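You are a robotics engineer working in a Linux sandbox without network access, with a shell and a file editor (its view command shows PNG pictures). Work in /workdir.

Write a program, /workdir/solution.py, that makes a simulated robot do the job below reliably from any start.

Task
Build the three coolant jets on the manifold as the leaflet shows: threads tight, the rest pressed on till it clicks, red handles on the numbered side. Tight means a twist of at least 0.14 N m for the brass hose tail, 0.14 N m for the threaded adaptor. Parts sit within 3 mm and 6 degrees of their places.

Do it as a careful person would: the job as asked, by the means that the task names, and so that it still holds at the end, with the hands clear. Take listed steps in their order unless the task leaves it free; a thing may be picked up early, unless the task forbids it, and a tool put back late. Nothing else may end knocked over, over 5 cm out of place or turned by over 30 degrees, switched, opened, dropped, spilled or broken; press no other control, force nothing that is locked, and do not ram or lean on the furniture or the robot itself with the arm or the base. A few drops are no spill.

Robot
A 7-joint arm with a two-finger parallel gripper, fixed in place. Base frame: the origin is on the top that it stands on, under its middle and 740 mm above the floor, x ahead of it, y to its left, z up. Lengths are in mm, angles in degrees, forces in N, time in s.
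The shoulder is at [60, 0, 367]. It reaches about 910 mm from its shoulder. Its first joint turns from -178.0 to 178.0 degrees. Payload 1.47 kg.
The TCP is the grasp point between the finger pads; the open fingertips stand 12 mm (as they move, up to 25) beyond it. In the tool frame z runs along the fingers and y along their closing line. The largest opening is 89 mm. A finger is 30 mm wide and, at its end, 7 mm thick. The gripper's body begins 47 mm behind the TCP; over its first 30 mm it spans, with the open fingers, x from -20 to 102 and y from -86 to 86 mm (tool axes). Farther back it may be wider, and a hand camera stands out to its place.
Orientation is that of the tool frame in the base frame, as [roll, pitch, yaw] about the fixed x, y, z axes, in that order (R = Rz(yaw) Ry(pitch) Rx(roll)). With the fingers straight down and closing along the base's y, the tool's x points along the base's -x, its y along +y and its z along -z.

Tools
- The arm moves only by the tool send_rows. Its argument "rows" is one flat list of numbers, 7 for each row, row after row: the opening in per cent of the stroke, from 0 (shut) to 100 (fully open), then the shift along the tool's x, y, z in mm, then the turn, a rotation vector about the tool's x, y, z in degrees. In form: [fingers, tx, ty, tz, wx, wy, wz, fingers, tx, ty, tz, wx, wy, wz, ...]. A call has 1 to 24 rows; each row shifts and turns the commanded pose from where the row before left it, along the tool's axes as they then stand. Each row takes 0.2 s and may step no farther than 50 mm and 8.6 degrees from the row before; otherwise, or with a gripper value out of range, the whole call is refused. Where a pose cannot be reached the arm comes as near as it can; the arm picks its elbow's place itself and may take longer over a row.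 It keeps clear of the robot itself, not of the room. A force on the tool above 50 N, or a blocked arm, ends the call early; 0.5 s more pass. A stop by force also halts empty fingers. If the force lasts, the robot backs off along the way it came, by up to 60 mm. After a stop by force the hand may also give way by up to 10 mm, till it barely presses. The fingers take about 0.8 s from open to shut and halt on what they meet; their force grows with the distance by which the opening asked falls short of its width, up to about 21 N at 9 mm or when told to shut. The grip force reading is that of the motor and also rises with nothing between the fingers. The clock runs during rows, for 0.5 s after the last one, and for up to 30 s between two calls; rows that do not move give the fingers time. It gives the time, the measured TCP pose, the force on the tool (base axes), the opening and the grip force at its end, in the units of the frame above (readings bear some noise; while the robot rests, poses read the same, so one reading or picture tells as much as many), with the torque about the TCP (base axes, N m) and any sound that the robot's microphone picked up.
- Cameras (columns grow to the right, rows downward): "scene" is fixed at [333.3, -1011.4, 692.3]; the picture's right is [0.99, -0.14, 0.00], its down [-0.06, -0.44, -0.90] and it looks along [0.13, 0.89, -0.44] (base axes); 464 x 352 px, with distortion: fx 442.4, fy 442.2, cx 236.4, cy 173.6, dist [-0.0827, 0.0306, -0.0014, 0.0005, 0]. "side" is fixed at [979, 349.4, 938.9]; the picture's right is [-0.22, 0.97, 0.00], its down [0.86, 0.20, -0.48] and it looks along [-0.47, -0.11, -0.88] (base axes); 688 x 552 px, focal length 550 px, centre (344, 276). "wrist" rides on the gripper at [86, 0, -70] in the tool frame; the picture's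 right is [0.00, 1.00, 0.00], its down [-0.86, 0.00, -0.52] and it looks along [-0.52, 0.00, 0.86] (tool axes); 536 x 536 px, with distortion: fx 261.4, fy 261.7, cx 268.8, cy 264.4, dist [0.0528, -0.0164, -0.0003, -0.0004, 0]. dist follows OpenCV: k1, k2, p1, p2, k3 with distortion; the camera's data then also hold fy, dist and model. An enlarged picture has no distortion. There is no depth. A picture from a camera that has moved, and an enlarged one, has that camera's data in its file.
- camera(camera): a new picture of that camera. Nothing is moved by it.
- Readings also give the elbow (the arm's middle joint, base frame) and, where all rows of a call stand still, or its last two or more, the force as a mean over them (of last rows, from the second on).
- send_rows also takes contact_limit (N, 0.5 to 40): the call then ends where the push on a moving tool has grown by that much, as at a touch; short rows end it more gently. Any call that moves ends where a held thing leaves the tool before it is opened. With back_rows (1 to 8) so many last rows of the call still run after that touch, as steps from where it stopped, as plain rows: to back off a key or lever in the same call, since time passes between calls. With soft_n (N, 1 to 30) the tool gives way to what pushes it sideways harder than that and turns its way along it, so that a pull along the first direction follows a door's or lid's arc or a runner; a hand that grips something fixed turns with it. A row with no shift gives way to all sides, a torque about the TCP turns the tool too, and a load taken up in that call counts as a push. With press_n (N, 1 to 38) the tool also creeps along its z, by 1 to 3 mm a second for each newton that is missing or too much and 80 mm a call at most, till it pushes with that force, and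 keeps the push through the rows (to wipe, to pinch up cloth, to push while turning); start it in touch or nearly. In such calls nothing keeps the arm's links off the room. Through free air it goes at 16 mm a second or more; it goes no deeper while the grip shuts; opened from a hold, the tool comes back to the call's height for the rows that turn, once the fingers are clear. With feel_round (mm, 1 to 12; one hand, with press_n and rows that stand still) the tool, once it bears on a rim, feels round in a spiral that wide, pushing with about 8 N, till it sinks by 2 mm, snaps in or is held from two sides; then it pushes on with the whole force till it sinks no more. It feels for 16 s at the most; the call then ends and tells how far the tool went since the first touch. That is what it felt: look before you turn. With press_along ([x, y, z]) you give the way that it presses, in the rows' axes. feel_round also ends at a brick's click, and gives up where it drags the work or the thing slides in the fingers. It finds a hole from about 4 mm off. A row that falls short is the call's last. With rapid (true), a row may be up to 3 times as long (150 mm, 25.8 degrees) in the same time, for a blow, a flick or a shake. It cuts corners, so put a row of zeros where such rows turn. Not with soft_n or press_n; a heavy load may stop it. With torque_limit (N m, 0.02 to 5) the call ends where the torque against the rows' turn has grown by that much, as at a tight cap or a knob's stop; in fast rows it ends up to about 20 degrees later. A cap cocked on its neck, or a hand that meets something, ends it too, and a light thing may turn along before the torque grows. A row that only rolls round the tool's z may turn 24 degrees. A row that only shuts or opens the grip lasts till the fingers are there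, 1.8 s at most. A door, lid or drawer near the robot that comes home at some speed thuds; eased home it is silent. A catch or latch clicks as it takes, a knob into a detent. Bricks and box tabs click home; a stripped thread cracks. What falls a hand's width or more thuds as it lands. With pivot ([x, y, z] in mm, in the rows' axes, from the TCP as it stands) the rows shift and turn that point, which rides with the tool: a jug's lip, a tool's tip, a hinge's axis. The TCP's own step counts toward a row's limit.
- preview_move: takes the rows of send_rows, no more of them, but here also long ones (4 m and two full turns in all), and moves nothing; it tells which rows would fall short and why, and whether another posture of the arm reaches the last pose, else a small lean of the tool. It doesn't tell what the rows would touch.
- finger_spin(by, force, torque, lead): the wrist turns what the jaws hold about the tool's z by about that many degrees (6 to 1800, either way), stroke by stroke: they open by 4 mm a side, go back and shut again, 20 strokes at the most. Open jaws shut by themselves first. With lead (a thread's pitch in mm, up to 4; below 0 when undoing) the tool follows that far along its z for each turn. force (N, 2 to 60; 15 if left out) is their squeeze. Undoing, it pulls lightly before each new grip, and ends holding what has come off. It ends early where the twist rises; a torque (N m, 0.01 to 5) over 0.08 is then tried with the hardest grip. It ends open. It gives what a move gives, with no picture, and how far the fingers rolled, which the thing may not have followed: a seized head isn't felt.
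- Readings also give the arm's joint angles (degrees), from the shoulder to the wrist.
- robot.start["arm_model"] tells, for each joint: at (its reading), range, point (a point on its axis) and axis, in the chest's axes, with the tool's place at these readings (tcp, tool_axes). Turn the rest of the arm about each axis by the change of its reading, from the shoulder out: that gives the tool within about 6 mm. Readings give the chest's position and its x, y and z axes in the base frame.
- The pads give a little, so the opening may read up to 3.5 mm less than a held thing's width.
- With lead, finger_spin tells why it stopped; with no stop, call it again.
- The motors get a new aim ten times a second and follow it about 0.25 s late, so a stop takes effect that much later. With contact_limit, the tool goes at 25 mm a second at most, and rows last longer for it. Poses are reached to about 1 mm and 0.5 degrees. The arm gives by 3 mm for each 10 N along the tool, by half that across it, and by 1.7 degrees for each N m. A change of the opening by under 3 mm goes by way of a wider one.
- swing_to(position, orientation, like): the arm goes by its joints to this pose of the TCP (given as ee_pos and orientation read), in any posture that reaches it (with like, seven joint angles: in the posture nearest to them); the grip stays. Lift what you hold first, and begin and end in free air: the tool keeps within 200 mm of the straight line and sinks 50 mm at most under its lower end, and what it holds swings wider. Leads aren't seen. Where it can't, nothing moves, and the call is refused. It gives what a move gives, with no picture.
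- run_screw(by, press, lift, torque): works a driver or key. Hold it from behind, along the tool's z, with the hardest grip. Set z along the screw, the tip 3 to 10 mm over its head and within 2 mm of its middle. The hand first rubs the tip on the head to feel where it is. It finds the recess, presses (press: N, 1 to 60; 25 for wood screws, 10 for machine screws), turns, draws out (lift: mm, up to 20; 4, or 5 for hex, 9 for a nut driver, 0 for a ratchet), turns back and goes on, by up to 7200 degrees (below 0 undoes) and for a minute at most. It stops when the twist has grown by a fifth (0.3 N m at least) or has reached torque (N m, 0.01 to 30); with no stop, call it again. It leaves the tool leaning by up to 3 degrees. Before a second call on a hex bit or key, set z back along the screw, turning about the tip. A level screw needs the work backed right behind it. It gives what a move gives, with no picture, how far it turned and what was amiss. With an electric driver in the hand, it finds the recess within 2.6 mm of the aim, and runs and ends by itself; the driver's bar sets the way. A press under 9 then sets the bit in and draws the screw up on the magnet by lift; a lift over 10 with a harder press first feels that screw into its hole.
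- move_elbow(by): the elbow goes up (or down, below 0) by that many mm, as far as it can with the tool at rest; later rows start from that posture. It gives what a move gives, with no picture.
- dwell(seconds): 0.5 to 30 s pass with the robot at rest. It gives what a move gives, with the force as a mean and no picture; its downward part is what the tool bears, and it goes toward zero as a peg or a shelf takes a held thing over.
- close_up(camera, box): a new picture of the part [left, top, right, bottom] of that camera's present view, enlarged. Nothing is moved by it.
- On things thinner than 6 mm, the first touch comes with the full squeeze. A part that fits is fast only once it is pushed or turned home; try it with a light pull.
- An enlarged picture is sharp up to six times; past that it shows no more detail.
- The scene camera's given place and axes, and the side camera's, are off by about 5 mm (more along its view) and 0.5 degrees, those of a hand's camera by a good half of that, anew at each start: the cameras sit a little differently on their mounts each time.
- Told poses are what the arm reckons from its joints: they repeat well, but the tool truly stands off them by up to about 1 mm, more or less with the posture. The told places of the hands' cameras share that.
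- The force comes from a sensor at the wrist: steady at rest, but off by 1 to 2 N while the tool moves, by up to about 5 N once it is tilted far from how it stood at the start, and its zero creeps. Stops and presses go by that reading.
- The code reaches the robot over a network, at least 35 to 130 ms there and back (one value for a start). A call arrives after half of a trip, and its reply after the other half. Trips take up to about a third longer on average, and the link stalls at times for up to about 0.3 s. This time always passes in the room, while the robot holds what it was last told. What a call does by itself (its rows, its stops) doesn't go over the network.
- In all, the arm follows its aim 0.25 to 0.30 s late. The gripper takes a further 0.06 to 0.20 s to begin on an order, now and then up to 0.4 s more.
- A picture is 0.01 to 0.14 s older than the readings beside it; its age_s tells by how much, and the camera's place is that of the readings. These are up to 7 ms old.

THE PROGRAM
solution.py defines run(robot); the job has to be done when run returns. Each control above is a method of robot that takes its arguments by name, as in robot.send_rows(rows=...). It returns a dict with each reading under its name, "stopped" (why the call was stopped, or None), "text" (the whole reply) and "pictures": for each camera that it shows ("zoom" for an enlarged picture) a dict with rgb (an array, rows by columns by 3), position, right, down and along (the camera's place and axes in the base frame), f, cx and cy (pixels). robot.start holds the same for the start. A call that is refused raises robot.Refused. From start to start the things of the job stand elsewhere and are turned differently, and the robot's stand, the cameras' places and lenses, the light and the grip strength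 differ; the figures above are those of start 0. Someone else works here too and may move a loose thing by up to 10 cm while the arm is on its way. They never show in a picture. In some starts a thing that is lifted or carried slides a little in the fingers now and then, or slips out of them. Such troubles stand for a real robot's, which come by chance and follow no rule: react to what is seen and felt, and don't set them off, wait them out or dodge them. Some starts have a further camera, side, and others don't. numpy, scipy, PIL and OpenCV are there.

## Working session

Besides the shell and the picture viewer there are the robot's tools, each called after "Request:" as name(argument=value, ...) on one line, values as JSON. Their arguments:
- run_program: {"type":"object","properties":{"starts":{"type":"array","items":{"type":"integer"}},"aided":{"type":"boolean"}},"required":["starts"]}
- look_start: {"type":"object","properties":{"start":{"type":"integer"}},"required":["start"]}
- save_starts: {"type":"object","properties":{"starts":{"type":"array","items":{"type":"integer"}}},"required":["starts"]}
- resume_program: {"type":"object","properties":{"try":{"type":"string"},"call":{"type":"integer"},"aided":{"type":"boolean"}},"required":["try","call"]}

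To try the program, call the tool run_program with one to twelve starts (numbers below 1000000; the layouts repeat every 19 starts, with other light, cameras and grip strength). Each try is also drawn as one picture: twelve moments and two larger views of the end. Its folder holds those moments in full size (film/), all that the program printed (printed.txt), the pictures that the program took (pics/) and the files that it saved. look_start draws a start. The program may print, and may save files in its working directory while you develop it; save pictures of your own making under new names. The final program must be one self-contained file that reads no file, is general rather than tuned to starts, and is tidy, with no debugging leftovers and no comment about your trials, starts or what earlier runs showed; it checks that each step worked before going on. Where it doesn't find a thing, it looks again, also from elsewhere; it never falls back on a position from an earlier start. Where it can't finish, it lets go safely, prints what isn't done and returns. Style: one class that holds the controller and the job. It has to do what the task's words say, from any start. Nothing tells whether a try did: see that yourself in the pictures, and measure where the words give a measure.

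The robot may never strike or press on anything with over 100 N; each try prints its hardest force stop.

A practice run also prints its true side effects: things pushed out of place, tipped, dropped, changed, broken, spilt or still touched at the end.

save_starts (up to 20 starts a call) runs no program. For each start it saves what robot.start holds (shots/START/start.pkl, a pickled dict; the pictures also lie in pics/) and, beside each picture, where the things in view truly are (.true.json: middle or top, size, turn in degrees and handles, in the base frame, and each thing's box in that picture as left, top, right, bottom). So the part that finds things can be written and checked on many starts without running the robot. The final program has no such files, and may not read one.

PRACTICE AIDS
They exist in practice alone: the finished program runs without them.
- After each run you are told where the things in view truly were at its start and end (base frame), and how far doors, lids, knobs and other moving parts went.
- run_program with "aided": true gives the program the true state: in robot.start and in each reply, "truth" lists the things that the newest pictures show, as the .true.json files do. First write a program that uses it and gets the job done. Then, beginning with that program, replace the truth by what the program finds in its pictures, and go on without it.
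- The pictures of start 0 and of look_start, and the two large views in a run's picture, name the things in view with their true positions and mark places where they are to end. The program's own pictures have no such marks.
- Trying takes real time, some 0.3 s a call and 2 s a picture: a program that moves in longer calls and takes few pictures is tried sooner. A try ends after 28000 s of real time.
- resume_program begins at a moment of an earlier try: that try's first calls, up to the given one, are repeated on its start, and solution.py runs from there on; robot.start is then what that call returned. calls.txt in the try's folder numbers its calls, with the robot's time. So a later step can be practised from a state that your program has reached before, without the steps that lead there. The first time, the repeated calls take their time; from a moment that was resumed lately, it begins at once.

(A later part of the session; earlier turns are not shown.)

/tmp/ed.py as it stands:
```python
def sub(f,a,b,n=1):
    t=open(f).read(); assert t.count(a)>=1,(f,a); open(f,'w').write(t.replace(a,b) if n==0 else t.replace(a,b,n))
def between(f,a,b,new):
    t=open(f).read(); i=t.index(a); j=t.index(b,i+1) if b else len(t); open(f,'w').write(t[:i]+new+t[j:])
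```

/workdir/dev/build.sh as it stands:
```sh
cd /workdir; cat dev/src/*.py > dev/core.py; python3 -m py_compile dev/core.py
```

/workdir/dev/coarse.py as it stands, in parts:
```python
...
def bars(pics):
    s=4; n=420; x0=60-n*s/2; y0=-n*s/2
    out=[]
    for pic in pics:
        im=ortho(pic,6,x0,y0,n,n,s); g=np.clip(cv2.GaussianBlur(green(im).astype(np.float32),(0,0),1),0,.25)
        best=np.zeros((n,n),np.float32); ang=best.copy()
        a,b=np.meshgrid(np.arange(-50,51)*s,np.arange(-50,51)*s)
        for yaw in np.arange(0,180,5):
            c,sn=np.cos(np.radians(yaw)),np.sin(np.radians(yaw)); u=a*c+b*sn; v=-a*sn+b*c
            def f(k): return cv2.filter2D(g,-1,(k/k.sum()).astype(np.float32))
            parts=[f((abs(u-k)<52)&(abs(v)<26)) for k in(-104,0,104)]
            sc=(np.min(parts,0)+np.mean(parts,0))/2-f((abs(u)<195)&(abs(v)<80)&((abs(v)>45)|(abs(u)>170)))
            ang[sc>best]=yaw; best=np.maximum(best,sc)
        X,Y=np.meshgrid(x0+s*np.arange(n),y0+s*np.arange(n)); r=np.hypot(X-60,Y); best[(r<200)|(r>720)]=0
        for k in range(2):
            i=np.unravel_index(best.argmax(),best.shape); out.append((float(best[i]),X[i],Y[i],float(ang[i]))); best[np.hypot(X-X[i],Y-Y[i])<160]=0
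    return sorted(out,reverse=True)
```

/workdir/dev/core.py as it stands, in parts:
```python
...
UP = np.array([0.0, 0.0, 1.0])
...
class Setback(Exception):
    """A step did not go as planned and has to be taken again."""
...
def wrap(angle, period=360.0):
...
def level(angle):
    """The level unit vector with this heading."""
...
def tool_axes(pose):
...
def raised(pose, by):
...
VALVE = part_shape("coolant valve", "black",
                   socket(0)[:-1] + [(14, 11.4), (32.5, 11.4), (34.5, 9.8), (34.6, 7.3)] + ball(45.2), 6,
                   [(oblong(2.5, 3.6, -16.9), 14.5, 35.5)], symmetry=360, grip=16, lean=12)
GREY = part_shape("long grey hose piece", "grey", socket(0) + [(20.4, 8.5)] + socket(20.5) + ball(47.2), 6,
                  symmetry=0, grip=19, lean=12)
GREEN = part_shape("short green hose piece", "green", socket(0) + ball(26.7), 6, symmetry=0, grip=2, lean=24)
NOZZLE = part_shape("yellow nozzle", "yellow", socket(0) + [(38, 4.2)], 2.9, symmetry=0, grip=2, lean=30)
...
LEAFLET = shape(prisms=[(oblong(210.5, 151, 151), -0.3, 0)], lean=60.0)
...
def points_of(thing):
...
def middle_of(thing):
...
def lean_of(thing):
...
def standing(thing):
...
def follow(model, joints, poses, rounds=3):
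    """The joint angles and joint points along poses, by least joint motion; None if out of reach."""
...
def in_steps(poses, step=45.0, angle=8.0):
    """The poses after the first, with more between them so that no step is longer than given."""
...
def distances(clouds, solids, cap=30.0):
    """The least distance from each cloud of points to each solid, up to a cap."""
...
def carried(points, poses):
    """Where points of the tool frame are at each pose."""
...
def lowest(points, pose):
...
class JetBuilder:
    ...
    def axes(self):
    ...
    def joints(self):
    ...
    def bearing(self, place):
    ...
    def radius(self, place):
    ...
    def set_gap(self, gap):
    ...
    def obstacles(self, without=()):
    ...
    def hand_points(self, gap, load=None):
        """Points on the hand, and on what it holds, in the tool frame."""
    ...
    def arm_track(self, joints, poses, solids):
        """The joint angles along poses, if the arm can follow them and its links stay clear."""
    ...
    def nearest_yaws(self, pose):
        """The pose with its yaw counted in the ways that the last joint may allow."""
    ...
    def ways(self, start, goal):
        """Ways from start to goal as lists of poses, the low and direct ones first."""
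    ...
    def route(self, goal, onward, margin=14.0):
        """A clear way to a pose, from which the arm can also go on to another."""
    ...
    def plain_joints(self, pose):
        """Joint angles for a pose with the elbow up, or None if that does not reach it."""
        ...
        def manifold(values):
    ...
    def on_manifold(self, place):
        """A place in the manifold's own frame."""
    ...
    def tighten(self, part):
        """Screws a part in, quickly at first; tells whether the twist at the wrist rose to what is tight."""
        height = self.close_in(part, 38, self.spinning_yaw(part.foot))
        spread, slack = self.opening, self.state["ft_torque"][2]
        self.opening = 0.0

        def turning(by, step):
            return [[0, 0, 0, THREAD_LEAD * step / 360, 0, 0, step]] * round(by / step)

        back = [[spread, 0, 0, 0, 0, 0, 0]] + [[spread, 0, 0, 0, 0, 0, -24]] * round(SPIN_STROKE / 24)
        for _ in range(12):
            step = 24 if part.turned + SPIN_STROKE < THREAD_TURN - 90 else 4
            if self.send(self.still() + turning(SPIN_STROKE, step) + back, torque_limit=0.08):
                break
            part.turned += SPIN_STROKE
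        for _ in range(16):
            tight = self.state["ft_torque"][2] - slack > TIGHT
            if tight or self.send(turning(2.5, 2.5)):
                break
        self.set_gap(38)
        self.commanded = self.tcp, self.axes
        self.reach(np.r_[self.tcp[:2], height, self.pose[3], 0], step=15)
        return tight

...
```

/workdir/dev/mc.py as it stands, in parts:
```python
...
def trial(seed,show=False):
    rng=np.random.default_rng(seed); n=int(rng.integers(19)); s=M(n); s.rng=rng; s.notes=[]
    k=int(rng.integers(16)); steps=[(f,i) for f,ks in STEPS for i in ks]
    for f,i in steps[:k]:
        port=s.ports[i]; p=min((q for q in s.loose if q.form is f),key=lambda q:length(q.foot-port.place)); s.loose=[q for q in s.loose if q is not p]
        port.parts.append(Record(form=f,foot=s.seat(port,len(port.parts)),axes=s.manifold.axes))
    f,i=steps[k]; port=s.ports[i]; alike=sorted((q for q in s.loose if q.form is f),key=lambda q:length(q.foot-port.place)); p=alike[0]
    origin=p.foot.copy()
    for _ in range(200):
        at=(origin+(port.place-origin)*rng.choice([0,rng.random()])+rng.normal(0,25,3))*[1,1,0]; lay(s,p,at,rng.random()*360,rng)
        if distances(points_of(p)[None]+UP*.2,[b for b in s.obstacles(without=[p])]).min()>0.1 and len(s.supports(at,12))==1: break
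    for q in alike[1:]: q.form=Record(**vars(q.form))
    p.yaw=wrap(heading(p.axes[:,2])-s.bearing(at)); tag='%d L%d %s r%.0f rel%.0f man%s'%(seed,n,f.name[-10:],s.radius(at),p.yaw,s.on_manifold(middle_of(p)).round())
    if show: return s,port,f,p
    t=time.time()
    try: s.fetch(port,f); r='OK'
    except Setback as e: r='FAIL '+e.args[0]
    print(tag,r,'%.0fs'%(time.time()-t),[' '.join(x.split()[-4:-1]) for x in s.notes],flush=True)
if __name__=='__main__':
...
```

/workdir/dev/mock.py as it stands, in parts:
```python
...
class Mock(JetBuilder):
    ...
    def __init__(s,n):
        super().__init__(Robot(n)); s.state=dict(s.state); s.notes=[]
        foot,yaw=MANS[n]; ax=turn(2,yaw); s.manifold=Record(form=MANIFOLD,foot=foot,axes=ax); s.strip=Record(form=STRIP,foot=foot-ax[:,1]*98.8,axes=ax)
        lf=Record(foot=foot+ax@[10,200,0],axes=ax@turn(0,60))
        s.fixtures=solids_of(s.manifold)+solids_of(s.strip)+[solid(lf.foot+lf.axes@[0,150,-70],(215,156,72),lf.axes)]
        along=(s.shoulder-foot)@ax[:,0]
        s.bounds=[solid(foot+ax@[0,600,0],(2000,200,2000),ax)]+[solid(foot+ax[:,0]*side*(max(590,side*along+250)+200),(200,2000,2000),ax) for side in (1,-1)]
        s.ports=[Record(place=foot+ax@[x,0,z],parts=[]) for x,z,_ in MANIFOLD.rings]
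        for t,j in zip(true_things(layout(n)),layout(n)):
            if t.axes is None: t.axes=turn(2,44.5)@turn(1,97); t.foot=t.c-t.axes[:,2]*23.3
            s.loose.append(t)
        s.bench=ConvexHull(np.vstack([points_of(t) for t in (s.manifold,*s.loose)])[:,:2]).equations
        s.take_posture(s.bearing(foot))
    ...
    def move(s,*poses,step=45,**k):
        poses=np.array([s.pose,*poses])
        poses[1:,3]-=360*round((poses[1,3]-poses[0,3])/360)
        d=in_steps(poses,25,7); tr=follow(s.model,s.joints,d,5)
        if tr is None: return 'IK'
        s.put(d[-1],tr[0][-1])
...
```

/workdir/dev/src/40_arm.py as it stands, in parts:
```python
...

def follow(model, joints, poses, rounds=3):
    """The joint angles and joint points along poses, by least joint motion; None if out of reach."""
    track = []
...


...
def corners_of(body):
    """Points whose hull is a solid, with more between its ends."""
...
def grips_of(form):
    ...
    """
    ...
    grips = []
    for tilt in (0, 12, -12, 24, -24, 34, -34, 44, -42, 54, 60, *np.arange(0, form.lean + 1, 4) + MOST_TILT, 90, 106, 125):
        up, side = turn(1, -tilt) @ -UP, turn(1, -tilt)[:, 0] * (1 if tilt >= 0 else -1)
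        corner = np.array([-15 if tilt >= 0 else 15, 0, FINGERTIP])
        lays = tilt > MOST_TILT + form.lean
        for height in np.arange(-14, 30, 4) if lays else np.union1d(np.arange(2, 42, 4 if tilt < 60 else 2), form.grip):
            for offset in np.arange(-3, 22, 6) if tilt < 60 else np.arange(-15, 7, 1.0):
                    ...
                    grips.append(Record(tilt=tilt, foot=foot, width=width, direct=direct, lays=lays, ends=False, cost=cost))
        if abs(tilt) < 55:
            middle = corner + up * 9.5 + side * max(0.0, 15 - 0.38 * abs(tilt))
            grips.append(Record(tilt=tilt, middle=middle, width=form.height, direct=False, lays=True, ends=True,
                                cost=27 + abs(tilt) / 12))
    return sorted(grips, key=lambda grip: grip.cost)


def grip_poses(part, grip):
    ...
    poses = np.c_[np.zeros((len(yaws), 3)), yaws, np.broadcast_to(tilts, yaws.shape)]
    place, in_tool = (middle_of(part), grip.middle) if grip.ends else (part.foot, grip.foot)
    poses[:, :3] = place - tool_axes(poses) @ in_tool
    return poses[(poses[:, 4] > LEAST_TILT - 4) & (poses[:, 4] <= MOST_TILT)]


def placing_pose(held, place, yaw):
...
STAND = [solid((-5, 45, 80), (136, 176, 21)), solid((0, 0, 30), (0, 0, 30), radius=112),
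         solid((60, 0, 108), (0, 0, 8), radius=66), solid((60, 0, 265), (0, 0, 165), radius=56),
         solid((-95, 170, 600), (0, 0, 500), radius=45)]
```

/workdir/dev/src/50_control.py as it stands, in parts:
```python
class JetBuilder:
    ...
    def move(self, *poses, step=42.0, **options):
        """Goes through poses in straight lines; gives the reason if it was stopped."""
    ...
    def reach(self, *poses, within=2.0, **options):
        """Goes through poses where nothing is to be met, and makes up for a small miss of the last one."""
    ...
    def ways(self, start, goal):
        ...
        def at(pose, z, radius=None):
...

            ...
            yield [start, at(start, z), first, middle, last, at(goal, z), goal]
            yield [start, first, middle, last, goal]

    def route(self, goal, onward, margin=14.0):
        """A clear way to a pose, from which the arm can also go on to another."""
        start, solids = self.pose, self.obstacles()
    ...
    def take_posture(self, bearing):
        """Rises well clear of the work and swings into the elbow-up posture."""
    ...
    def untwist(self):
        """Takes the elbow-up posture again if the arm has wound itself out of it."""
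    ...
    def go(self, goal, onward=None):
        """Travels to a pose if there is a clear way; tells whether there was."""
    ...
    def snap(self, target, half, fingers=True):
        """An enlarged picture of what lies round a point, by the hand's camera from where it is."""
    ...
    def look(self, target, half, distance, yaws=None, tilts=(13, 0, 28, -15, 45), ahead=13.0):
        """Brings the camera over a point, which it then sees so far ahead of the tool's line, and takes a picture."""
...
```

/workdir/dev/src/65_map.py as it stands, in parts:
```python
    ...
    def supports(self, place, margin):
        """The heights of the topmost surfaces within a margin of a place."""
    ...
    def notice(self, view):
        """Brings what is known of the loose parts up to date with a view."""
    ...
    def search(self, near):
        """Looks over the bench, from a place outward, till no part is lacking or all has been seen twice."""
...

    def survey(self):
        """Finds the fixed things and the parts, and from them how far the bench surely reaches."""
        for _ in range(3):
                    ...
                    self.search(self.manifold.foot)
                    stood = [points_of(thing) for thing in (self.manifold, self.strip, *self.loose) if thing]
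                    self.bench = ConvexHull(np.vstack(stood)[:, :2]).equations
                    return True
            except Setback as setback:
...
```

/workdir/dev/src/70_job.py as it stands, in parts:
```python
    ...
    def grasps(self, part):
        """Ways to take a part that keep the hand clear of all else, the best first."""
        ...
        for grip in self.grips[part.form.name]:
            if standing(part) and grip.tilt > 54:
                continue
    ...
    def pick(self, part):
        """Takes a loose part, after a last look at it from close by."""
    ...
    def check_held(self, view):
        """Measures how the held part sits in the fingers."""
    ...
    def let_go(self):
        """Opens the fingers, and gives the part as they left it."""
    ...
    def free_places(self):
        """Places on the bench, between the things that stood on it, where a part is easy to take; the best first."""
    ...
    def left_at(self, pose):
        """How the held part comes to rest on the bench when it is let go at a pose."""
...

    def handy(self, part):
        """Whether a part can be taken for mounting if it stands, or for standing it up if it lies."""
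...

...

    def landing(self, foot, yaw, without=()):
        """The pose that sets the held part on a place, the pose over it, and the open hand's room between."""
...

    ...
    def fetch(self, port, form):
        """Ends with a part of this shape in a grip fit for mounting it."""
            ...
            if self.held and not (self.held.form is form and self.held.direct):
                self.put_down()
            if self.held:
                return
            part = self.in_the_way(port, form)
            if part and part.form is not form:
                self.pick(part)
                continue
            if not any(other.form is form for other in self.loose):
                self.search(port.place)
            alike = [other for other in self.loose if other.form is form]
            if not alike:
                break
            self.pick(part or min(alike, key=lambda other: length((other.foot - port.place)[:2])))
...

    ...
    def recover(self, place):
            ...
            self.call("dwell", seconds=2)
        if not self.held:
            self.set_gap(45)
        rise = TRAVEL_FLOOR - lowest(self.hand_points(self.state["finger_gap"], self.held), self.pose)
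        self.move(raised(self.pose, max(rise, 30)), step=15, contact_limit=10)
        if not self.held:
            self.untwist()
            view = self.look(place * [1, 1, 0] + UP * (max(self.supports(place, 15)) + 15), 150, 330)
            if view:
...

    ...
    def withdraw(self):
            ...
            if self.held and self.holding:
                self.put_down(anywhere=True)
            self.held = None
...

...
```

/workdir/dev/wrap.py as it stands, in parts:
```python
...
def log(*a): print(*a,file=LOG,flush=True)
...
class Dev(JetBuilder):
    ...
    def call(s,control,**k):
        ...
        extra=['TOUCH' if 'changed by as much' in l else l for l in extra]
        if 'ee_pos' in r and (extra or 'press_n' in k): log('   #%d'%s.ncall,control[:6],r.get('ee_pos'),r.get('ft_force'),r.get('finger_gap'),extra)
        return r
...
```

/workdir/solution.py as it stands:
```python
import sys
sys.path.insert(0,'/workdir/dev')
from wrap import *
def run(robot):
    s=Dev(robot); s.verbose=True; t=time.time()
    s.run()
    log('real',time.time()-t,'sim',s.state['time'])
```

```bash
cd /workdir/dev; sed -i 's/+ MOST_TILT, 90, 106, 125):/+ MOST_TILT, 90, 106, 125, -90, -106):/; s/lays = tilt > MOST_TILT + form.lean/lays = abs(tilt) > MOST_TILT + form.lean or tilt < LEAST_TILT/; s/if tilt < 60 else/if abs(tilt) < 60 else/g' src/40_arm.py; sed -i 's/if standing(part) and grip.tilt > 54:/if standing(part) and abs(grip.tilt) > 54:/' src/70_job.py; sh build.sh; cat > t_o.py <<'E'
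from mc import *
import collections
for seed in map(int,sys.argv[1:]):
    s,port,f,p=trial(seed,True); print(seed,f.name,[len(q.parts) for q in s.ports])
    G=list(islice(s.grasps(p),60)); print(len(G),collections.Counter((int(g.grip.tilt),g.grip.ends,int(wrap(s.bearing(g.pose)+180-g.pose[3])),int(g.pose[4])) for g in G))
    try: s.pick(p)
    except Setback as e: print(e); continue
    fp=s.free_places(); print('places',len(fp),'foot',s.held.foot); C=collections.Counter()
    for place in fp[:150:3]:
        for yaw in s.bearing(place)+180+np.array([0,30,-30,60,-60,90,-90,130,-130]):
            pose,hover,room=s.landing(place,yaw)
            C['room' if room<8 else 'ik' if s.plain_joints(pose) is None else 'handy' if not s.handy(s.left_at(pose)) else 'route' if not s.route(hover,pose) else 'ok']+=1
            if C['ok']>3: break
        if C['ok']>3: break
    print(C,pose[2:],s.radius(fp[:150:3]).round())
E
export OMP_NUM_THREADS=1 OPENBLAS_NUM_THREADS=1; python3 t_o.py 4 28 66 41 18 67 > /tmp/a.txt 2>&1 & python3 t_o.py 40 27 65 57; wait; cat /tmp/a.txt
```

```text
40 short green hose piece [1, 4, 3, 3]
60 Counter({(90, False, 173, -9): 34, (86, False, 173, -13): 14, (82, False, 173, -17): 9, (78, False, 173, -21): 3})
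places 116 foot [-17.2  -0.   24.2]
Counter({'room': 261, 'ik': 57, 'route': 33}) [28.1 -3.7 66. ] [481. 511. 437. 555. 608. 627. 639. 423. 561. 594. 441. 427. 616. 374. 387. 299. 346. 360. 340. 320. 635. 295. 474. 488. 320. 627. 307. 416. 340. 611. 633. 536. 622. 630. 291. 377. 402. 315. 365.]
27 short green hose piece [1, 4, 3, 3]
60 Counter({(90, False, -26, -9): 34, (90, False, -25, -9): 20, (86, False, -26, -13): 5, (0, True, 63, 0): 1})
places 104 foot [-17.2   0.   21.9]
Counter({'room': 269, 'route': 25, 'ik': 21}) [28.8 99.5 66. ] [635. 636. 629. 613. 576. 626. 599. 608. 639. 488. 617. 614. 458. 443. 590. 634. 546. 354. 294. 589. 638. 560. 571. 516. 543. 529. 516. 397. 489. 545. 382. 306. 297. 397. 335.]
65 brass hose tail [0, 0, 0, 0]
60 Counter({(70, False, -45, -22): 16, (66, False, -45, -26): 15, (70, False, -44, -22): 10, (66, False, -44, -26): 8, (74, False, -45, -18): 7, (74, False, -44, -18): 4})
places 73 foot [-22.3  -0.   28.1]
Counter({'room': 221, 'ik': 4}) [ 31.8 -20.7  66. ] [364. 597. 373. 361. 356. 637. 632. 298. 343. 360. 546. 623. 364. 323. 341. 349. 635. 338. 549. 328. 381. 294. 345. 327. 350.]
57 short green hose piece [1, 3, 3, 3]
0 Counter()
no way was found to take a short green hose piece
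4 yellow nozzle [1, 5, 5, 4]
0 Counter()
no way was found to take a yellow nozzle
28 yellow nozzle [1, 4, 4, 4]
60 Counter({(-90, False, -3, 16): 30, (-106, False, -3, 0): 30})
places 178 foot [13.  -0.  19.8]
Counter({'ok': 4, 'handy': 3}) [ 31.8 112.4   7. ] [564. 563. 559. 550. 573. 601. 582. 567. 540. 554. 568. 612. 541. 597. 612. 584. 627. 586. 601. 629. 538. 632. 537. 361. 309. 420. 429. 343. 540. 456. 376. 612. 482. 480. 588. 635. 509. 603. 597.
 514. 530. 526. 582. 584. 610. 419. 522. 434. 537. 598.]
66 yellow nozzle [1, 5, 4, 4]
0 Counter()
no way was found to take a yellow nozzle
41 yellow nozzle [1, 5, 5, 4]
10 Counter({(-106, False, 26, 0): 10})
places 215 foot [-2.6 -0.  14.2]
Counter({'ok': 4, 'handy': 3}) [ 28.  118.7  -9. ] [559. 577. 588. 595. 592. 596. 606. 613. 610. 604. 615. 628. 600. 635. 629. 615. 636. 582. 630. 569. 612. 582. 627. 553. 568. 559. 627. 598. 512. 627. 541. 556. 571. 586. 601. 544. 510. 549. 550.
 552. 540. 570. 567. 567. 480. 603. 465. 537. 563. 484.]
18 coolant valve [1, 2, 2, 1]
0 Counter()
no way was found to take a coolant valve
67 coolant valve [1, 2, 2, 1]
8 Counter({(-106, False, -26, -13): 4, (-106, False, -24, -13): 4})
places 111 foot [27.4  0.  17.1]
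Counter({'ok': 4, 'handy': 3}) [36.3 25.3 -9. ] [295. 336. 322. 350. 309. 350. 317. 359. 326. 338. 363. 367. 409. 423. 636. 325. 376. 454. 399. 355. 446. 617. 631. 456. 413. 627. 471. 427. 554. 500. 608. 628. 598. 603. 617. 627. 533.]
```

```bash
cd /workdir/dev; cat > t_p.py <<'E'
from mc import *
import collections
for seed in map(int,sys.argv[1:]):
    s,port,f,p=trial(seed,True); s.pick(p); print(seed,'J',s.joints.round(),s.pose)
    fp=s.free_places(); solids=s.obstacles(); n=0
    for place in fp[:150:3]:
        for by in [0,30,-30,60,-60,90,-90,130,-130]:
            yaw=s.bearing(place)+180+by
            pose,hover,room=s.landing(place,yaw)
            if room<8 or s.plain_joints(pose) is None: continue
            J=s.plain_joints(pose); ang,pts=follow(s.model,J,pose[None])
            links=pts[:,5,None]+(pts[:,3]-pts[:,5])[:,None]*np.linspace(0,1,7)[:,None]
            elbow=(pts[0,3]-s.shoulder)
            n+=1
            if n%2: print(s.on_manifold(place)[:2],'r%.0f'%s.radius(place),by,'room%.0f'%room,J.round(),'links',distances(links,solids,60).min().round(),'static',s.arm_track(J,pose[None],solids) is not None,'elbow',elbow.round(),'hoverIK',s.plain_joints(hover) is not None)
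E
python3 t_p.py 27 40; cd ..; python3 - <<'E'
import cv2,numpy as np
ims=[cv2.resize(cv2.imread(f'/workdir/shots/{n}/pics/000_scene.png'),(580,440)) for n in (0,1,4,8,12,13)]
cv2.imwrite('m1.png',np.vstack([np.hstack(ims[:3]),np.hstack(ims[3:])]))
E
```

```text
27 J [ 41.  88.   0.  10.  -6.  94. -24.] [576.6 421.6  93.5 245.5 -13.6]
[215. -55.] r629 60 room10 [  -1.   66.   23.   90.   70.   49. -146.] links 60 static True elbow [287.  17.  76.] hoverIK True
[215. -40.] r626 60 room12 [   1.   66.   22.   90.   71.   49. -147.] links 60 static True elbow [287.  23.  77.] hoverIK True
[ 170. -145.] r608 30 room14 [ -50.  105.   66.  119.    9.  -22. -119.] links 60 static True elbow [ 215. -181.  -98.] hoverIK False
[ 170. -145.] r608 90 room21 [  -1.   81.   12.   55.   47.   82. -135.] links 60 static True elbow [298.   4.  -4.] hoverIK True
[ 185. -130.] r617 30 room16 [ -47.  105.   67.  117.   10.  -21. -118.] links 60 static True elbow [ 226. -168.  -96.] hoverIK True
[200. -55.] r614 60 room11 [  -1.   64.   22.   93.   72.   50. -149.] links 60 static True elbow [285.  13.  84.] hoverIK True
[ 125. -160.] r571 60 room16 [ -13.   59.   18.  102.   78.   52. -155.] links 60 static True elbow [273. -48. 109.] hoverIK True
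[  95. -160.] r543 60 room16 [ -14.   56.   16.  108.   80.   54. -159.] links 60 static True elbow [266. -54. 123.] hoverIK True
[  80. -160.] r529 60 room15 [ -15.   54.   15.  110.   81.   55. -161.] links 60 static True elbow [262. -56. 129.] hoverIK True
[  65. -160.] r516 60 room15 [ -15.   53.   13.  113.   83.   56. -163.] links 60 static True elbow [259. -58. 135.] hoverIK True
[  35. -160.] r489 60 room15 [ -16.   51.   10.  118.   85.   59. -166.] links 60 static True elbow [252. -61. 146.] hoverIK True
[  35. -160.] r489 130 room27 [  -0.   93.    6.   29.   28.  116. -148.] links 60 static True elbow [290.   5. -66.] hoverIK True
[ -70. -160.] r397 130 room30 [  -7.   66.    1.   81.   28.   95. -163.] links 60 static True elbow [287. -35.  72.] hoverIK True
40 J [ -9.  27.   3. 132.  69.  -2. 112.] [ 537.2 -129.6   92.4   -8.8  -21.6]
[170. 125.] r555 0 room11 [-10.  71.  -0. 123.   0. -81.   0.] links 50 static False elbow [290. -52.  43.] hoverIK True
[215.  80.] r608 90 room8 [ -41.   81.   12.   54.   47.   83. -135.] links 60 static True elbow [ 232. -187.   -6.] hoverIK True
[230.  65.] r627 90 room16 [ -41.   88.   13.   42.   45.   86. -131.] links 60 static True elbow [ 231. -183.  -38.] hoverIK True
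[230.  20.] r639 -90 room30 [  5.  97. -15.  24. -44.  91. 125.] links 40 static False elbow [284.  14. -88.] hoverIK True
[-190. -100.] r374 90 room30 [ -91.   51.    0.  116.   55.   73. -168.] links 60 static True elbow [  -3. -260.  145.] hoverIK True
[-190. -115.] r387 90 room30 [ -92.   52.    1.  114.   55.   73. -166.] links 60 static True elbow [  -8. -262.  140.] hoverIK True
[-220.  -85.] r346 130 room30 [ -83.   60.   -1.   94.   28.   89. -168.] links 60 static True elbow [  35. -277.  103.] hoverIK True
[-220. -100.] r360 130 room30 [ -84.   61.   -0.   91.   28.   91. -166.] links 60 static True elbow [  30. -280.   95.] hoverIK True
[-250.  -70.] r320 130 room30 [ -86.   57.   -2.  101.   28.   86. -170.] links 60 static True elbow [  17. -273.  117.] hoverIK True
[ 170. -100.] r635 90 room9 [ -56.   92.   14.   34.   45.   88. -128.] links 60 static True elbow [ 174. -234.  -60.] hoverIK True
[170. -85.] r627 60 room10 [ -65.   66.   22.   90.   70.   49. -146.] links 60 static True elbow [ 137. -253.   77.] hoverIK True
[-205.  -70.] r340 130 room30 [ -79.   59.   -1.   96.   28.   89. -168.] links 60 static True elbow [  51. -273.  107.] hoverIK True
[185. -70.] r633 90 room15 [ -53.   91.   14.   36.   45.   88. -128.] links 60 static True elbow [ 186. -226.  -55.] hoverIK True
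[-160.  -85.] r377 90 room27 [ -86.   51.    0.  115.   55.   73. -167.] links 60 static True elbow [  20. -260.  144.] hoverIK True
[-160. -115.] r402 90 room30 [ -88.   53.    2.  111.   55.   73. -164.] links 60 static True elbow [  10. -265.  136.] hoverIK True
[-205.  -40.] r315 130 room22 [ -76.   56.   -2.  102.   28.   86. -171.] links 60 static True elbow [  62. -265.  120.] hoverIK True
[-160.  -70.] r365 130 room16 [ -73.   62.    0.   89.   28.   91. -166.] links 60 static True elbow [  81. -271.   92.] hoverIK True
```

View /workdir/m1.png

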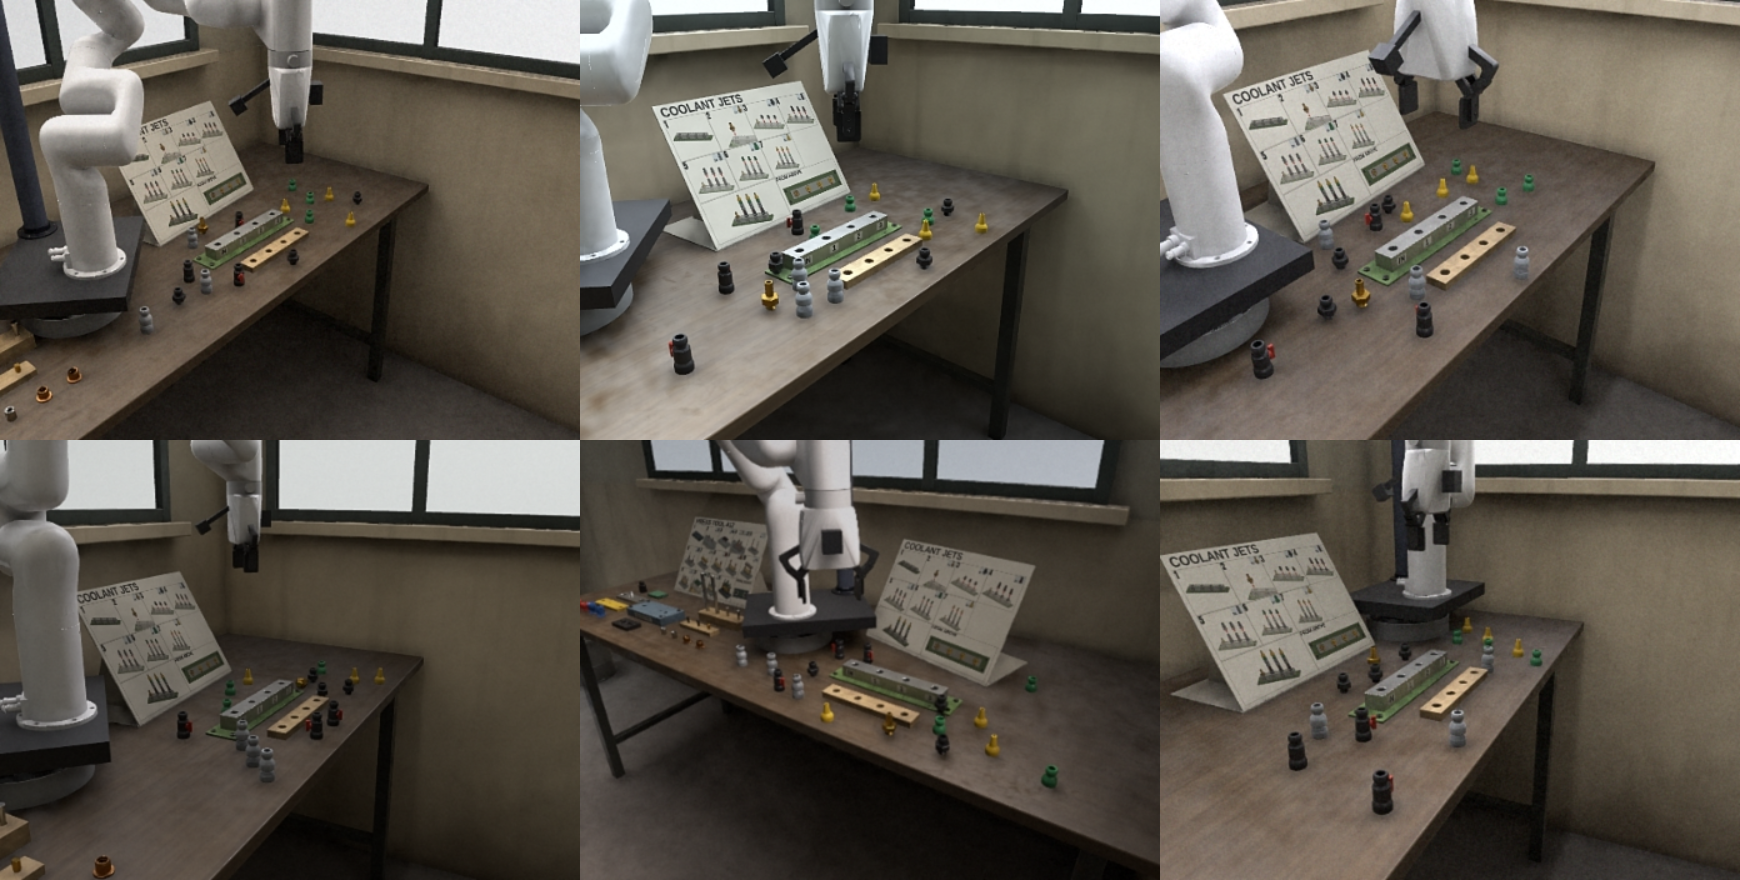

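```bash
cd /workdir/dev; cat > t_q.py <<'E'
from mc import *
for seed,uv,by in ((27,(215,-55),60),(27,(125,-160),60),(40,(-190,-100),90),(40,(170,-85),60)):
    s,port,f,p=trial(seed,True); s.pick(p); place=s.manifold.foot+s.manifold.axes@[*uv,0]
    pose,hover,room=s.landing(place,s.bearing(place)+180+by); print(seed,s.pose,hover,pose)
    start, solids = s.pose, s.obstacles(); points = s.hand_points(s.state["finger_gap"], s.held)
    floor = min(TRAVEL_FLOOR, lowest(points, start), lowest(points, hover)) - 4
    for goal in s.nearest_yaws(hover):
        last=[np.r_[pose[:3],goal[3],pose[4]]]
        ends = distances(carried(points, np.array([start, goal])), solids, 14); needed = ends.min(0) - 2 * (ends.min(0) > 2.5) - 0.01
        for way in s.ways(start,goal):
            clouds = carried(points, in_steps(np.array(way), 20.0, 10.0))
            r='floor' if clouds[...,2].min()<floor else 'hit%s'%np.nonzero((distances(clouds, solids, 14) < needed).any(0))[0] if (distances(clouds, solids, 14) < needed).any() else ''
            if not r:
                d=in_steps(np.array(way+last),25.,10.); J=s.joints
                for k in range(len(d)):
                    t=follow(s.model,J,d[k:k+1])
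                    if t is None: r='IK at %d/%d %s %s'%(k,len(d),d[k].round(),J.round()); break
                    J=t[0][0]
                else: r='track %s %s'%(s.arm_track(s.joints,d,solids) is not None,J.round())
            print('  ',len(way),way[len(way)//2][2].round(),r)
E
python3 t_q.py
```

```text
27 [576.6 421.6  93.5 245.5 -13.6] [576.1 348.1  90.8 275.   66. ] [576.1 348.1  28.8 275.   66. ]
   2 91.0 floor
   4 93.0 floor
   7 93.0 floor
   5 93.0 floor
   4 130.0 IK at 2/16 [577. 413. 130. 249.  -5.] [ 41.  85.   0.  10.  -6.  97. -24.]
   7 130.0 hit[33]
   5 130.0 hit[33]
   4 170.0 IK at 4/20 [577. 413. 170. 249.  -5.] [ 41.  79.   0.  14.  -6.  99. -24.]
   7 170.0 IK at 4/27 [560. 408. 170. 245. -14.] [ 41.  79.   0.  14.  -6.  99. -24.]
   5 170.0 IK at 0/22 [563. 411. 109. 245. -14.] [ 41.  88.   0.  10.  -6.  94. -24.]
   4 220.0 IK at 4/24 [577. 422. 199. 245. -14.] [ 41.  78.   0.  16.  -6.  99. -24.]
   7 220.0 IK at 4/31 [577. 422. 199. 245. -14.] [ 41.  78.   0.  16.  -6.  99. -24.]
   5 220.0 IK at 0/26 [567. 414. 112. 245. -14.] [ 41.  88.   0.  10.  -6.  94. -24.]
   4 280.0 IK at 4/28 [577. 422. 210. 245. -14.] [ 41.  76.   0.  18.  -6.  99. -24.]
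   7 280.0 IK at 4/35 [577. 422. 210. 245. -14.] [ 41.  76.   0.  18.  -6.  99. -24.]
   5 280.0 IK at 0/30 [569. 415. 114. 245. -14.] [ 41.  88.   0.  10.  -6.  94. -24.]
   4 350.0 IK at 4/34 [577. 422. 210. 245. -14.] [ 41.  76.   0.  18.  -6.  99. -24.]
   7 350.0 IK at 4/41 [577. 422. 210. 245. -14.] [ 41.  76.   0.  18.  -6.  99. -24.]
   5 350.0 IK at 0/35 [571. 417. 117. 245. -14.] [ 41.  88.   0.  10.  -6.  94. -24.]
   4 430.0 IK at 4/40 [577. 422. 214. 245. -14.] [ 41.  73.   0.  23.  -6.  97. -24.]
   7 430.0 IK at 4/47 [577. 422. 214. 245. -14.] [ 41.  73.   0.  23.  -6.  97. -24.]
   5 430.0 IK at 1/41 [567. 414. 142. 245. -14.] [ 41.  90.   0.   3.  -6. 100. -24.]
27 [576.6 421.6  93.5 245.5 -13.6] [583.9 210.3  90.8 263.   66. ] [583.9 210.3  28.8 263.   66. ]
   2 91.0 floor
   4 93.0 floor
   7 93.0 floor
   5 93.0 floor
   4 130.0 IK at 2/16 [577. 398. 130. 247.  -5.] [ 41.  85.   0.  10.  -6.  97. -24.]
   7 130.0 IK at 2/22 [560. 408. 130. 245. -14.] [ 41.  85.   0.  10.  -6.  97. -24.]
   5 130.0 IK at 0/19 [560. 408. 103. 245. -14.] [ 41.  88.   0.  10.  -6.  94. -24.]
   4 170.0 IK at 4/20 [577. 398. 170. 247.  -5.] [ 41.  79.   0.  14.  -6.  99. -24.]
   7 170.0 IK at 4/26 [560. 408. 170. 245. -14.] [ 41.  79.   0.  14.  -6.  99. -24.]
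   5 170.0 IK at 0/22 [563. 411. 109. 245. -14.] [ 41.  88.   0.  10.  -6.  94. -24.]
   4 220.0 IK at 4/24 [577. 422. 199. 245. -14.] [ 41.  78.   0.  16.  -6.  99. -24.]
   7 220.0 IK at 4/30 [577. 422. 199. 245. -14.] [ 41.  78.   0.  16.  -6.  99. -24.]
   5 220.0 IK at 0/26 [567. 414. 112. 245. -14.] [ 41.  88.   0.  10.  -6.  94. -24.]
   4 280.0 IK at 4/28 [577. 422. 210. 245. -14.] [ 41.  76.   0.  18.  -6.  99. -24.]
   7 280.0 IK at 4/34 [577. 422. 210. 245. -14.] [ 41.  76.   0.  18.  -6.  99. -24.]
   5 280.0 IK at 0/30 [569. 415. 114. 245. -14.] [ 41.  88.   0.  10.  -6.  94. -24.]
   4 350.0 IK at 4/34 [577. 422. 210. 245. -14.] [ 41.  76.   0.  18.  -6.  99. -24.]
   7 350.0 IK at 4/40 [577. 422. 210. 245. -14.] [ 41.  76.   0.  18.  -6.  99. -24.]
   5 350.0 IK at 0/35 [571. 417. 117. 245. -14.] [ 41.  88.   0.  10.  -6.  94. -24.]
   4 430.0 IK at 4/40 [577. 422. 214. 245. -14.] [ 41.  73.   0.  23.  -6.  97. -24.]
   7 430.0 IK at 4/46 [577. 422. 214. 245. -14.] [ 41.  73.   0.  23.  -6.  97. -24.]
   5 430.0 IK at 1/41 [567. 414. 142. 245. -14.] [ 41.  90.   0.   3.  -6. 100. -24.]
40 [ 537.2 -129.6   92.4   -8.8  -21.6] [ 232.9 -331.5   90.1  209.9   66. ] [ 232.9 -331.5   28.1  209.9   66. ]
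   2 90.0 floor
   4 92.0 floor
   7 92.0 floor
   5 92.0 floor
   4 130.0 hit[20 22 23 26 28]
   7 130.0 hit[20 21 22 23 26 28]
   5 130.0 hit[20 21 22 23 26 28]
   4 170.0 hit[22 23 28]
   7 170.0 hit[22 23 28]
   5 170.0 hit[22 23 28]
   4 220.0 IK at 27/39 [ 258. -315.  220.  192.   59.] [  28.  -54. -109.  129. -170.  -31.   78.]
   7 220.0 IK at 26/41 [ 293. -305.  220.  173.   51.] [  23.  -41.  -96.  143. -166.  -10.   99.]
   5 220.0 IK at 25/39 [ 293. -305.  220.  173.   51.] [  23.  -41.  -96.  143. -166.  -10.   99.]
   4 280.0 IK at 7/43 [ 537. -130.  280.   -9.  -22.] [ 29.  -2. -44. 139.   4.  21. 169.]
   7 280.0 IK at 7/45 [ 537. -130.  280.   -9.  -22.] [ 29.  -2. -44. 139.   4.  21. 169.]
   5 280.0 IK at 7/43 [ 537. -130.  280.   -9.  -22.] [ 29.  -2. -44. 139.   4.  21. 169.]
   4 350.0 IK at 7/49 [ 537. -130.  280.   -9.  -22.] [ 29.  -2. -44. 139.   4.  21. 169.]
   7 350.0 IK at 7/51 [ 537. -130.  280.   -9.  -22.] [ 29.  -2. -44. 139.   4.  21. 169.]
   5 350.0 IK at 7/49 [ 537. -130.  280.   -9.  -22.] [ 29.  -2. -44. 139.   4.  21. 169.]
   4 430.0 IK at 7/55 [ 537. -130.  285.   -9.  -22.] [ 29.  -2. -45. 139.   3.  21. 171.]
   7 430.0 IK at 7/57 [ 537. -130.  285.   -9.  -22.] [ 29.  -2. -45. 139.   3.  21. 171.]
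   5 430.0 IK at 7/55 [ 537. -130.  285.   -9.  -22.] [ 29.  -2. -45. 139.   3.  21. 171.]
40 [ 537.2 -129.6   92.4   -8.8  -21.6] [ 592.9 -316.7   90.1  210.5   66. ] [ 592.9 -316.7   28.1  210.5   66. ]
   2 90.0 floor
   4 92.0 floor
   7 92.0 floor
   5 92.0 floor
   4 130.0 hit[28 31 33]
   7 130.0 hit[28 31 32 33]
   5 130.0 hit[28 31 32 33]
   4 170.0 hit[33]
   7 170.0 hit[33]
   5 170.0 hit[33]
   4 220.0 IK at 36/39 [ 593. -317.   69.  210.   66.] [-49.  93. -17.  35. -90. -77.  55.]
   7 220.0 IK at 30/42 [ 559. -296.  220.  210.   66.] [-25.  58. -41.  96. -74. -85.  42.]
   5 220.0 IK at 29/39 [ 559. -296.  220.  210.   66.] [-25.  58. -41.  96. -74. -85.  42.]
   4 280.0 IK at 7/43 [ 537. -130.  280.   -9.  -22.] [ 29.  -2. -44. 139.   4.  21. 169.]
   7 280.0 IK at 7/46 [ 537. -130.  280.   -9.  -22.] [ 29.  -2. -44. 139.   4.  21. 169.]
   5 280.0 IK at 7/43 [ 537. -130.  280.   -9.  -22.] [ 29.  -2. -44. 139.   4.  21. 169.]
   4 350.0 IK at 7/49 [ 537. -130.  280.   -9.  -22.] [ 29.  -2. -44. 139.   4.  21. 169.]
   7 350.0 IK at 7/52 [ 537. -130.  280.   -9.  -22.] [ 29.  -2. -44. 139.   4.  21. 169.]
   5 350.0 IK at 7/49 [ 537. -130.  280.   -9.  -22.] [ 29.  -2. -44. 139.   4.  21. 169.]
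   4 430.0 IK at 7/55 [ 537. -130.  285.   -9.  -22.] [ 29.  -2. -45. 139.   3.  21. 171.]
   7 430.0 IK at 7/58 [ 537. -130.  285.   -9.  -22.] [ 29.  -2. -45. 139.   3.  21. 171.]
   5 430.0 IK at 7/55 [ 537. -130.  285.   -9.  -22.] [ 29.  -2. -45. 139.   3.  21. 171.]
```

```bash
cd /workdir; cat > /tmp/e3.py <<'E'
exec(open('/tmp/ed.py').read())
f='dev/src/70_job.py'; a='dev/src/40_arm.py'; c='dev/src/50_control.py'
sub(a,'def follow(model, joints, poses, rounds=3):','def follow(model, joints, poses, rounds=8):')
sub(a,'''        if abs(tilt) < 55:
            middle = corner + up * 9.5 + side * max(0.0, 15 - 0.38 * abs(tilt))
            grips.append(Record(tilt=tilt, middle=middle, width=form.height, direct=False, lays=True, ends=True,
                                cost=27 + abs(tilt) / 12))
''','''        for offset in (0, 4, -4, -8) if abs(tilt) < 55 else ():
            middle = corner + up * 9.5 + side * (max(0.0, 15 - 0.38 * abs(tilt)) + offset)
            grips.append(Record(tilt=tilt, middle=middle, width=form.height, direct=False, lays=True, ends=True,
                                cost=27 + abs(tilt) / 12 + abs(offset) / 4))
''')
sub(a,'''    place, in_tool = (middle_of(part), grip.middle) if grip.ends else (part.foot, grip.foot)
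    poses[:, :3] = place - tool_axes(poses) @ in_tool
''','''    place, in_tool = (middle_of(part), grip.middle) if grip.ends else (part.foot, grip.foot)
    poses[:, :3] = place - tool_axes(poses) @ in_tool
    if grip.ends:
        poses[:, 2] += max(0.0, points_of(part)[:, 2].min() + 11.5 - place[2])
''')
sub(c,'''            yield [start, first, middle, last, goal]
''','''            yield [start, first, middle, last, goal]
            if abs(goal[4] - start[4]) > 30:
                yield [start, at(start, z), first, np.r_[middle[:4], 0], np.r_[last[:4], 0], at(goal, z), goal]
''')
between(f,'    def handy(self, part):','    def landing(self','''    def handy(self, part, strictly):
        """Whether a part can be taken; strictly: for mounting if it stands, for standing it up if it lies."""
        grasp = next(self.grasps(part), None)
        if grasp is None or abs(wrap(self.bearing(part.foot) + 180 - grasp.pose[3])) > 140:
            return False
        return not strictly or (grasp.grip.direct if standing(part) else not grasp.grip.lays)

    def carry_to_free_place(self):
        """Brings the held part over a place from which it can be taken in a better grip; gives the place and the yaw."""
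        places = self.free_places()
        for strictly, tried in ((True, places[:150:3]), (False, places[1::3])):
            for place in tried:
                for yaw in self.bearing(place) + 180 + np.array([0, 30, -30, 60, -60, 90, -90, 130, -130]):
                    pose, hover, room = self.landing(place, yaw)
                    if (room > 8 and self.plain_joints(pose) is not None and self.handy(self.left_at(pose), strictly)
                            and self.go(hover, pose)):
                        return place, yaw
        raise Setback(f"no free place was found for a {self.held.form.name}")

    def put_down(self):
        """Sets the held part down on the bench."""
        place, yaw = self.carry_to_free_place()
        view = self.snap(place + UP * 45, 75, fingers=False)
        self.check_held(view)
        self.notice(view)
        pose, hover, room = self.landing(place, yaw)
        if room < 4:
            raise Setback("the place chosen for a part is not free")
        self.reach(hover, raised(pose, 5), step=15)
        self.move(raised(pose, -0.5), step=1.0, contact_limit=3)
        self.loose.append(self.left_at(self.pose))
        self.let_go()
        self.reach(hover, step=15)

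''')
sub(f,'self.put_down(anywhere=True)','self.put_down()')
sub(f,'''        if not self.held:
            self.untwist()
            view = self.look(place * [1, 1, 0] + UP * (max(self.supports(place, 15)) + 15), 150, 330)
            if view:
                self.notice(view)
            self.search(place)
''','''        if self.held:
            self.take_posture(self.bearing(self.manifold.foot))
            return
        self.untwist()
        view = self.look(place * [1, 1, 0] + UP * (max(self.supports(place, 15)) + 15), 150, 330)
        if view:
            self.notice(view)
        else:
            self.take_posture(self.bearing(self.manifold.foot))
        self.search(place)
''')
sub('dev/src/65_map.py','''                    stood = [points_of(thing) for thing in (self.manifold, self.strip, *self.loose) if thing]
                    self.bench = ConvexHull(np.vstack(stood)[:, :2]).equations
''','''                    self.bench = self.footprint()
''')
sub('dev/src/65_map.py','''    def survey(self):
        """Finds the fixed things and the parts, and from them how far the bench surely reaches."""''','''    def footprint(self):
        """The edges of the area that what stands on the bench shows to be bench."""
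        stood = [points_of(thing) for thing in (self.manifold, self.strip, self.leaflet, *self.loose) if thing]
        stood = np.vstack(stood + [corners_of(STAND[1])])
        return ConvexHull(stood[stood[:, 2] < 20, :2]).equations

    def survey(self):
        """Finds the fixed things and the parts; tells whether the manifold is among them."""''')
m='dev/mock.py'
sub(m,"s.bench=ConvexHull(np.vstack([points_of(t) for t in (s.manifold,*s.loose)])[:,:2]).equations","s.leaflet=lf; lf.form=LEAFLET; s.bench=s.footprint()")
sub(m,"tr=follow(s.model,s.joints,d,5)","tr=follow(s.model,s.joints,d,12)")
sub('dev/mc.py','''    try: s.fetch(port,f); r='OK'
    except Setback as e: r='FAIL '+e.args[0]
''','''    for k in range(2):
        try: s.fetch(port,f); r='OK'+'2'*k; break
        except Setback as e: r='FAIL '+e.args[0]; s.take_posture(s.bearing(s.manifold.foot))
''')
E
python3 /tmp/e3.py; sh dev/build.sh; cd dev; export OMP_NUM_THREADS=1 OPENBLAS_NUM_THREADS=1; (python3 mc.py 4 28 66 41 18 67 40 27 65 57; timeout 420 python3 mc.py 100:220:2) > /tmp/mc0.txt 2>&1 & timeout 500 python3 mc.py 101:220:2 > /tmp/mc1.txt 2>&1; wait; head -10 /tmp/mc0.txt | cut -c1-200; cat /tmp/mc0.txt /tmp/mc1.txt | tail -n +11 | grep -v " OK " | cut -c1-200; cat /tmp/mc?.txt | wc -l
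```

```text
4 L13 low nozzle r199 rel-24 man[208.   9.   9.] OK 1s ['r183 gt-12 t-12', 'r298 gt86 t-20']
28 L12 low nozzle r429 rel-176 man[ -30. -228.    9.] OK 1s ['r447 gt0 t0', '', 'r565 gt86 t-20', '']
66 L17 low nozzle r449 rel164 man[ 60. -48.   9.] FAIL no way was found to take a yellow nozzle 1s ['', '']
41 L12 low nozzle r495 rel152 man[131. -57.   9.] OK 1s ['r511 gt24 t24', '', 'r559 gt86 t-20', '']
18 L16 lant valve r407 rel13 man[-80. -55.  12.] FAIL no way was found to take a coolant valve 2s ['', '']
67 L14 lant valve r178 rel-153 man[-393.   35.   12.] OK 3s ['r200 gt-106 t-13', '', 'r309 gt54 t-39']
40 L10 hose piece r504 rel-174 man[110.  93.  12.] OK 3s ['r519 gt78 t-21']
27 L0 hose piece r661 rel26 man[253. -16.  12.] OK2 42s ['r647 gt86 t-13', '']
65 L3  hose tail r610 rel46 man[  96. -161.   14.] OK2 7s ['r594 gt66 t-26', '']
57 L1 hose piece r426 rel153 man[-5.  6. 48.] FAIL no way was found to take a short green hose piece 6s ['', '']
106 L10 low nozzle r845 rel134 man[431. -27.   9.] FAIL no way was found to take a yellow nozzle 0s ['', '']
138 L12 hose piece r185 rel-56 man[-429. -113.   13.] FAIL no way was found to take a long grey hose piece 15s ['', '']
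167 L14 ed adaptor r413 rel173 man[-57. -51.  14.] FAIL no way was found to take a threaded adaptor 2s ['', '']
130
```

```bash
cd /workdir; cat > dev/sol_inj.py <<'E'
import sys
sys.path.insert(0,'/workdir/dev')
from wrap import *
class Inj(Dev):
    """practice only: makes faults on purpose to try the recovery steps"""
    done=()
    def once(s,key):
        if key in s.done: return False
        s.done+=(key,); log(' INJECT',key); return True
    def mount_on(s,port):
        n=[p is port for p in s.ports].index(True); f=s.held.form
        if n==1 and s.once('drop '+f.name):
            for place in s.free_places()[::5]:
                pose=np.r_[place+UP*85,s.bearing(place)+180+(len(s.done)*37%120-60),45]
                if distances(carried(s.hand_points(40),pose[None]),s.obstacles()).min()>15 and s.go(pose): break
            s.set_gap(45); s.set_gap(0); s.move(s.pose)
        s.n=n; super().mount_on(port)
    def press_on(s,seated):
        f=s.held.form
        if s.n==2 and f in (GREY,NOZZLE) and s.once('perch '+f.name): s.move(raised(seated,6),step=1.5,contact_limit=2); return
        super().press_on(seated)
        if s.n==2 and f is VALVE and s.once('turn'): s.move(s.pose+[0,0,0,15,0],step=2); log('  torque',s.state['ft_torque'])
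        if s.n==3 and f in (GREY,GREEN,NOZZLE) and s.once('bend '+f.name):
            p=s.pose; s.move(np.r_[p[:3]+level(p[3]+(90 if f is GREEN else 0))*(7 if f is GREY else 4),p[3],10*(f is not GREEN)],step=2); log('  force',s.state['ft_force'],s.state['ft_torque'])
    def straighten(s,part,seat,askew):
        log('  straighten askew %.1f lean %.1f'%(askew,lean_of(part))); super().straighten(part,seat,askew)
    def tighten(s,part):
        t=s.state['time']; r=super().tighten(part); log('  tighten',r,part.turned,'%.0fs'%(s.state['time']-t)); return r
def run(robot):
    s=Inj(robot); t=time.time()
    s.run()
    log('real',time.time()-t,'sim',s.state['time'])
E
cp dev/sol_inj.py solution.py
```

```text
(no output)
```

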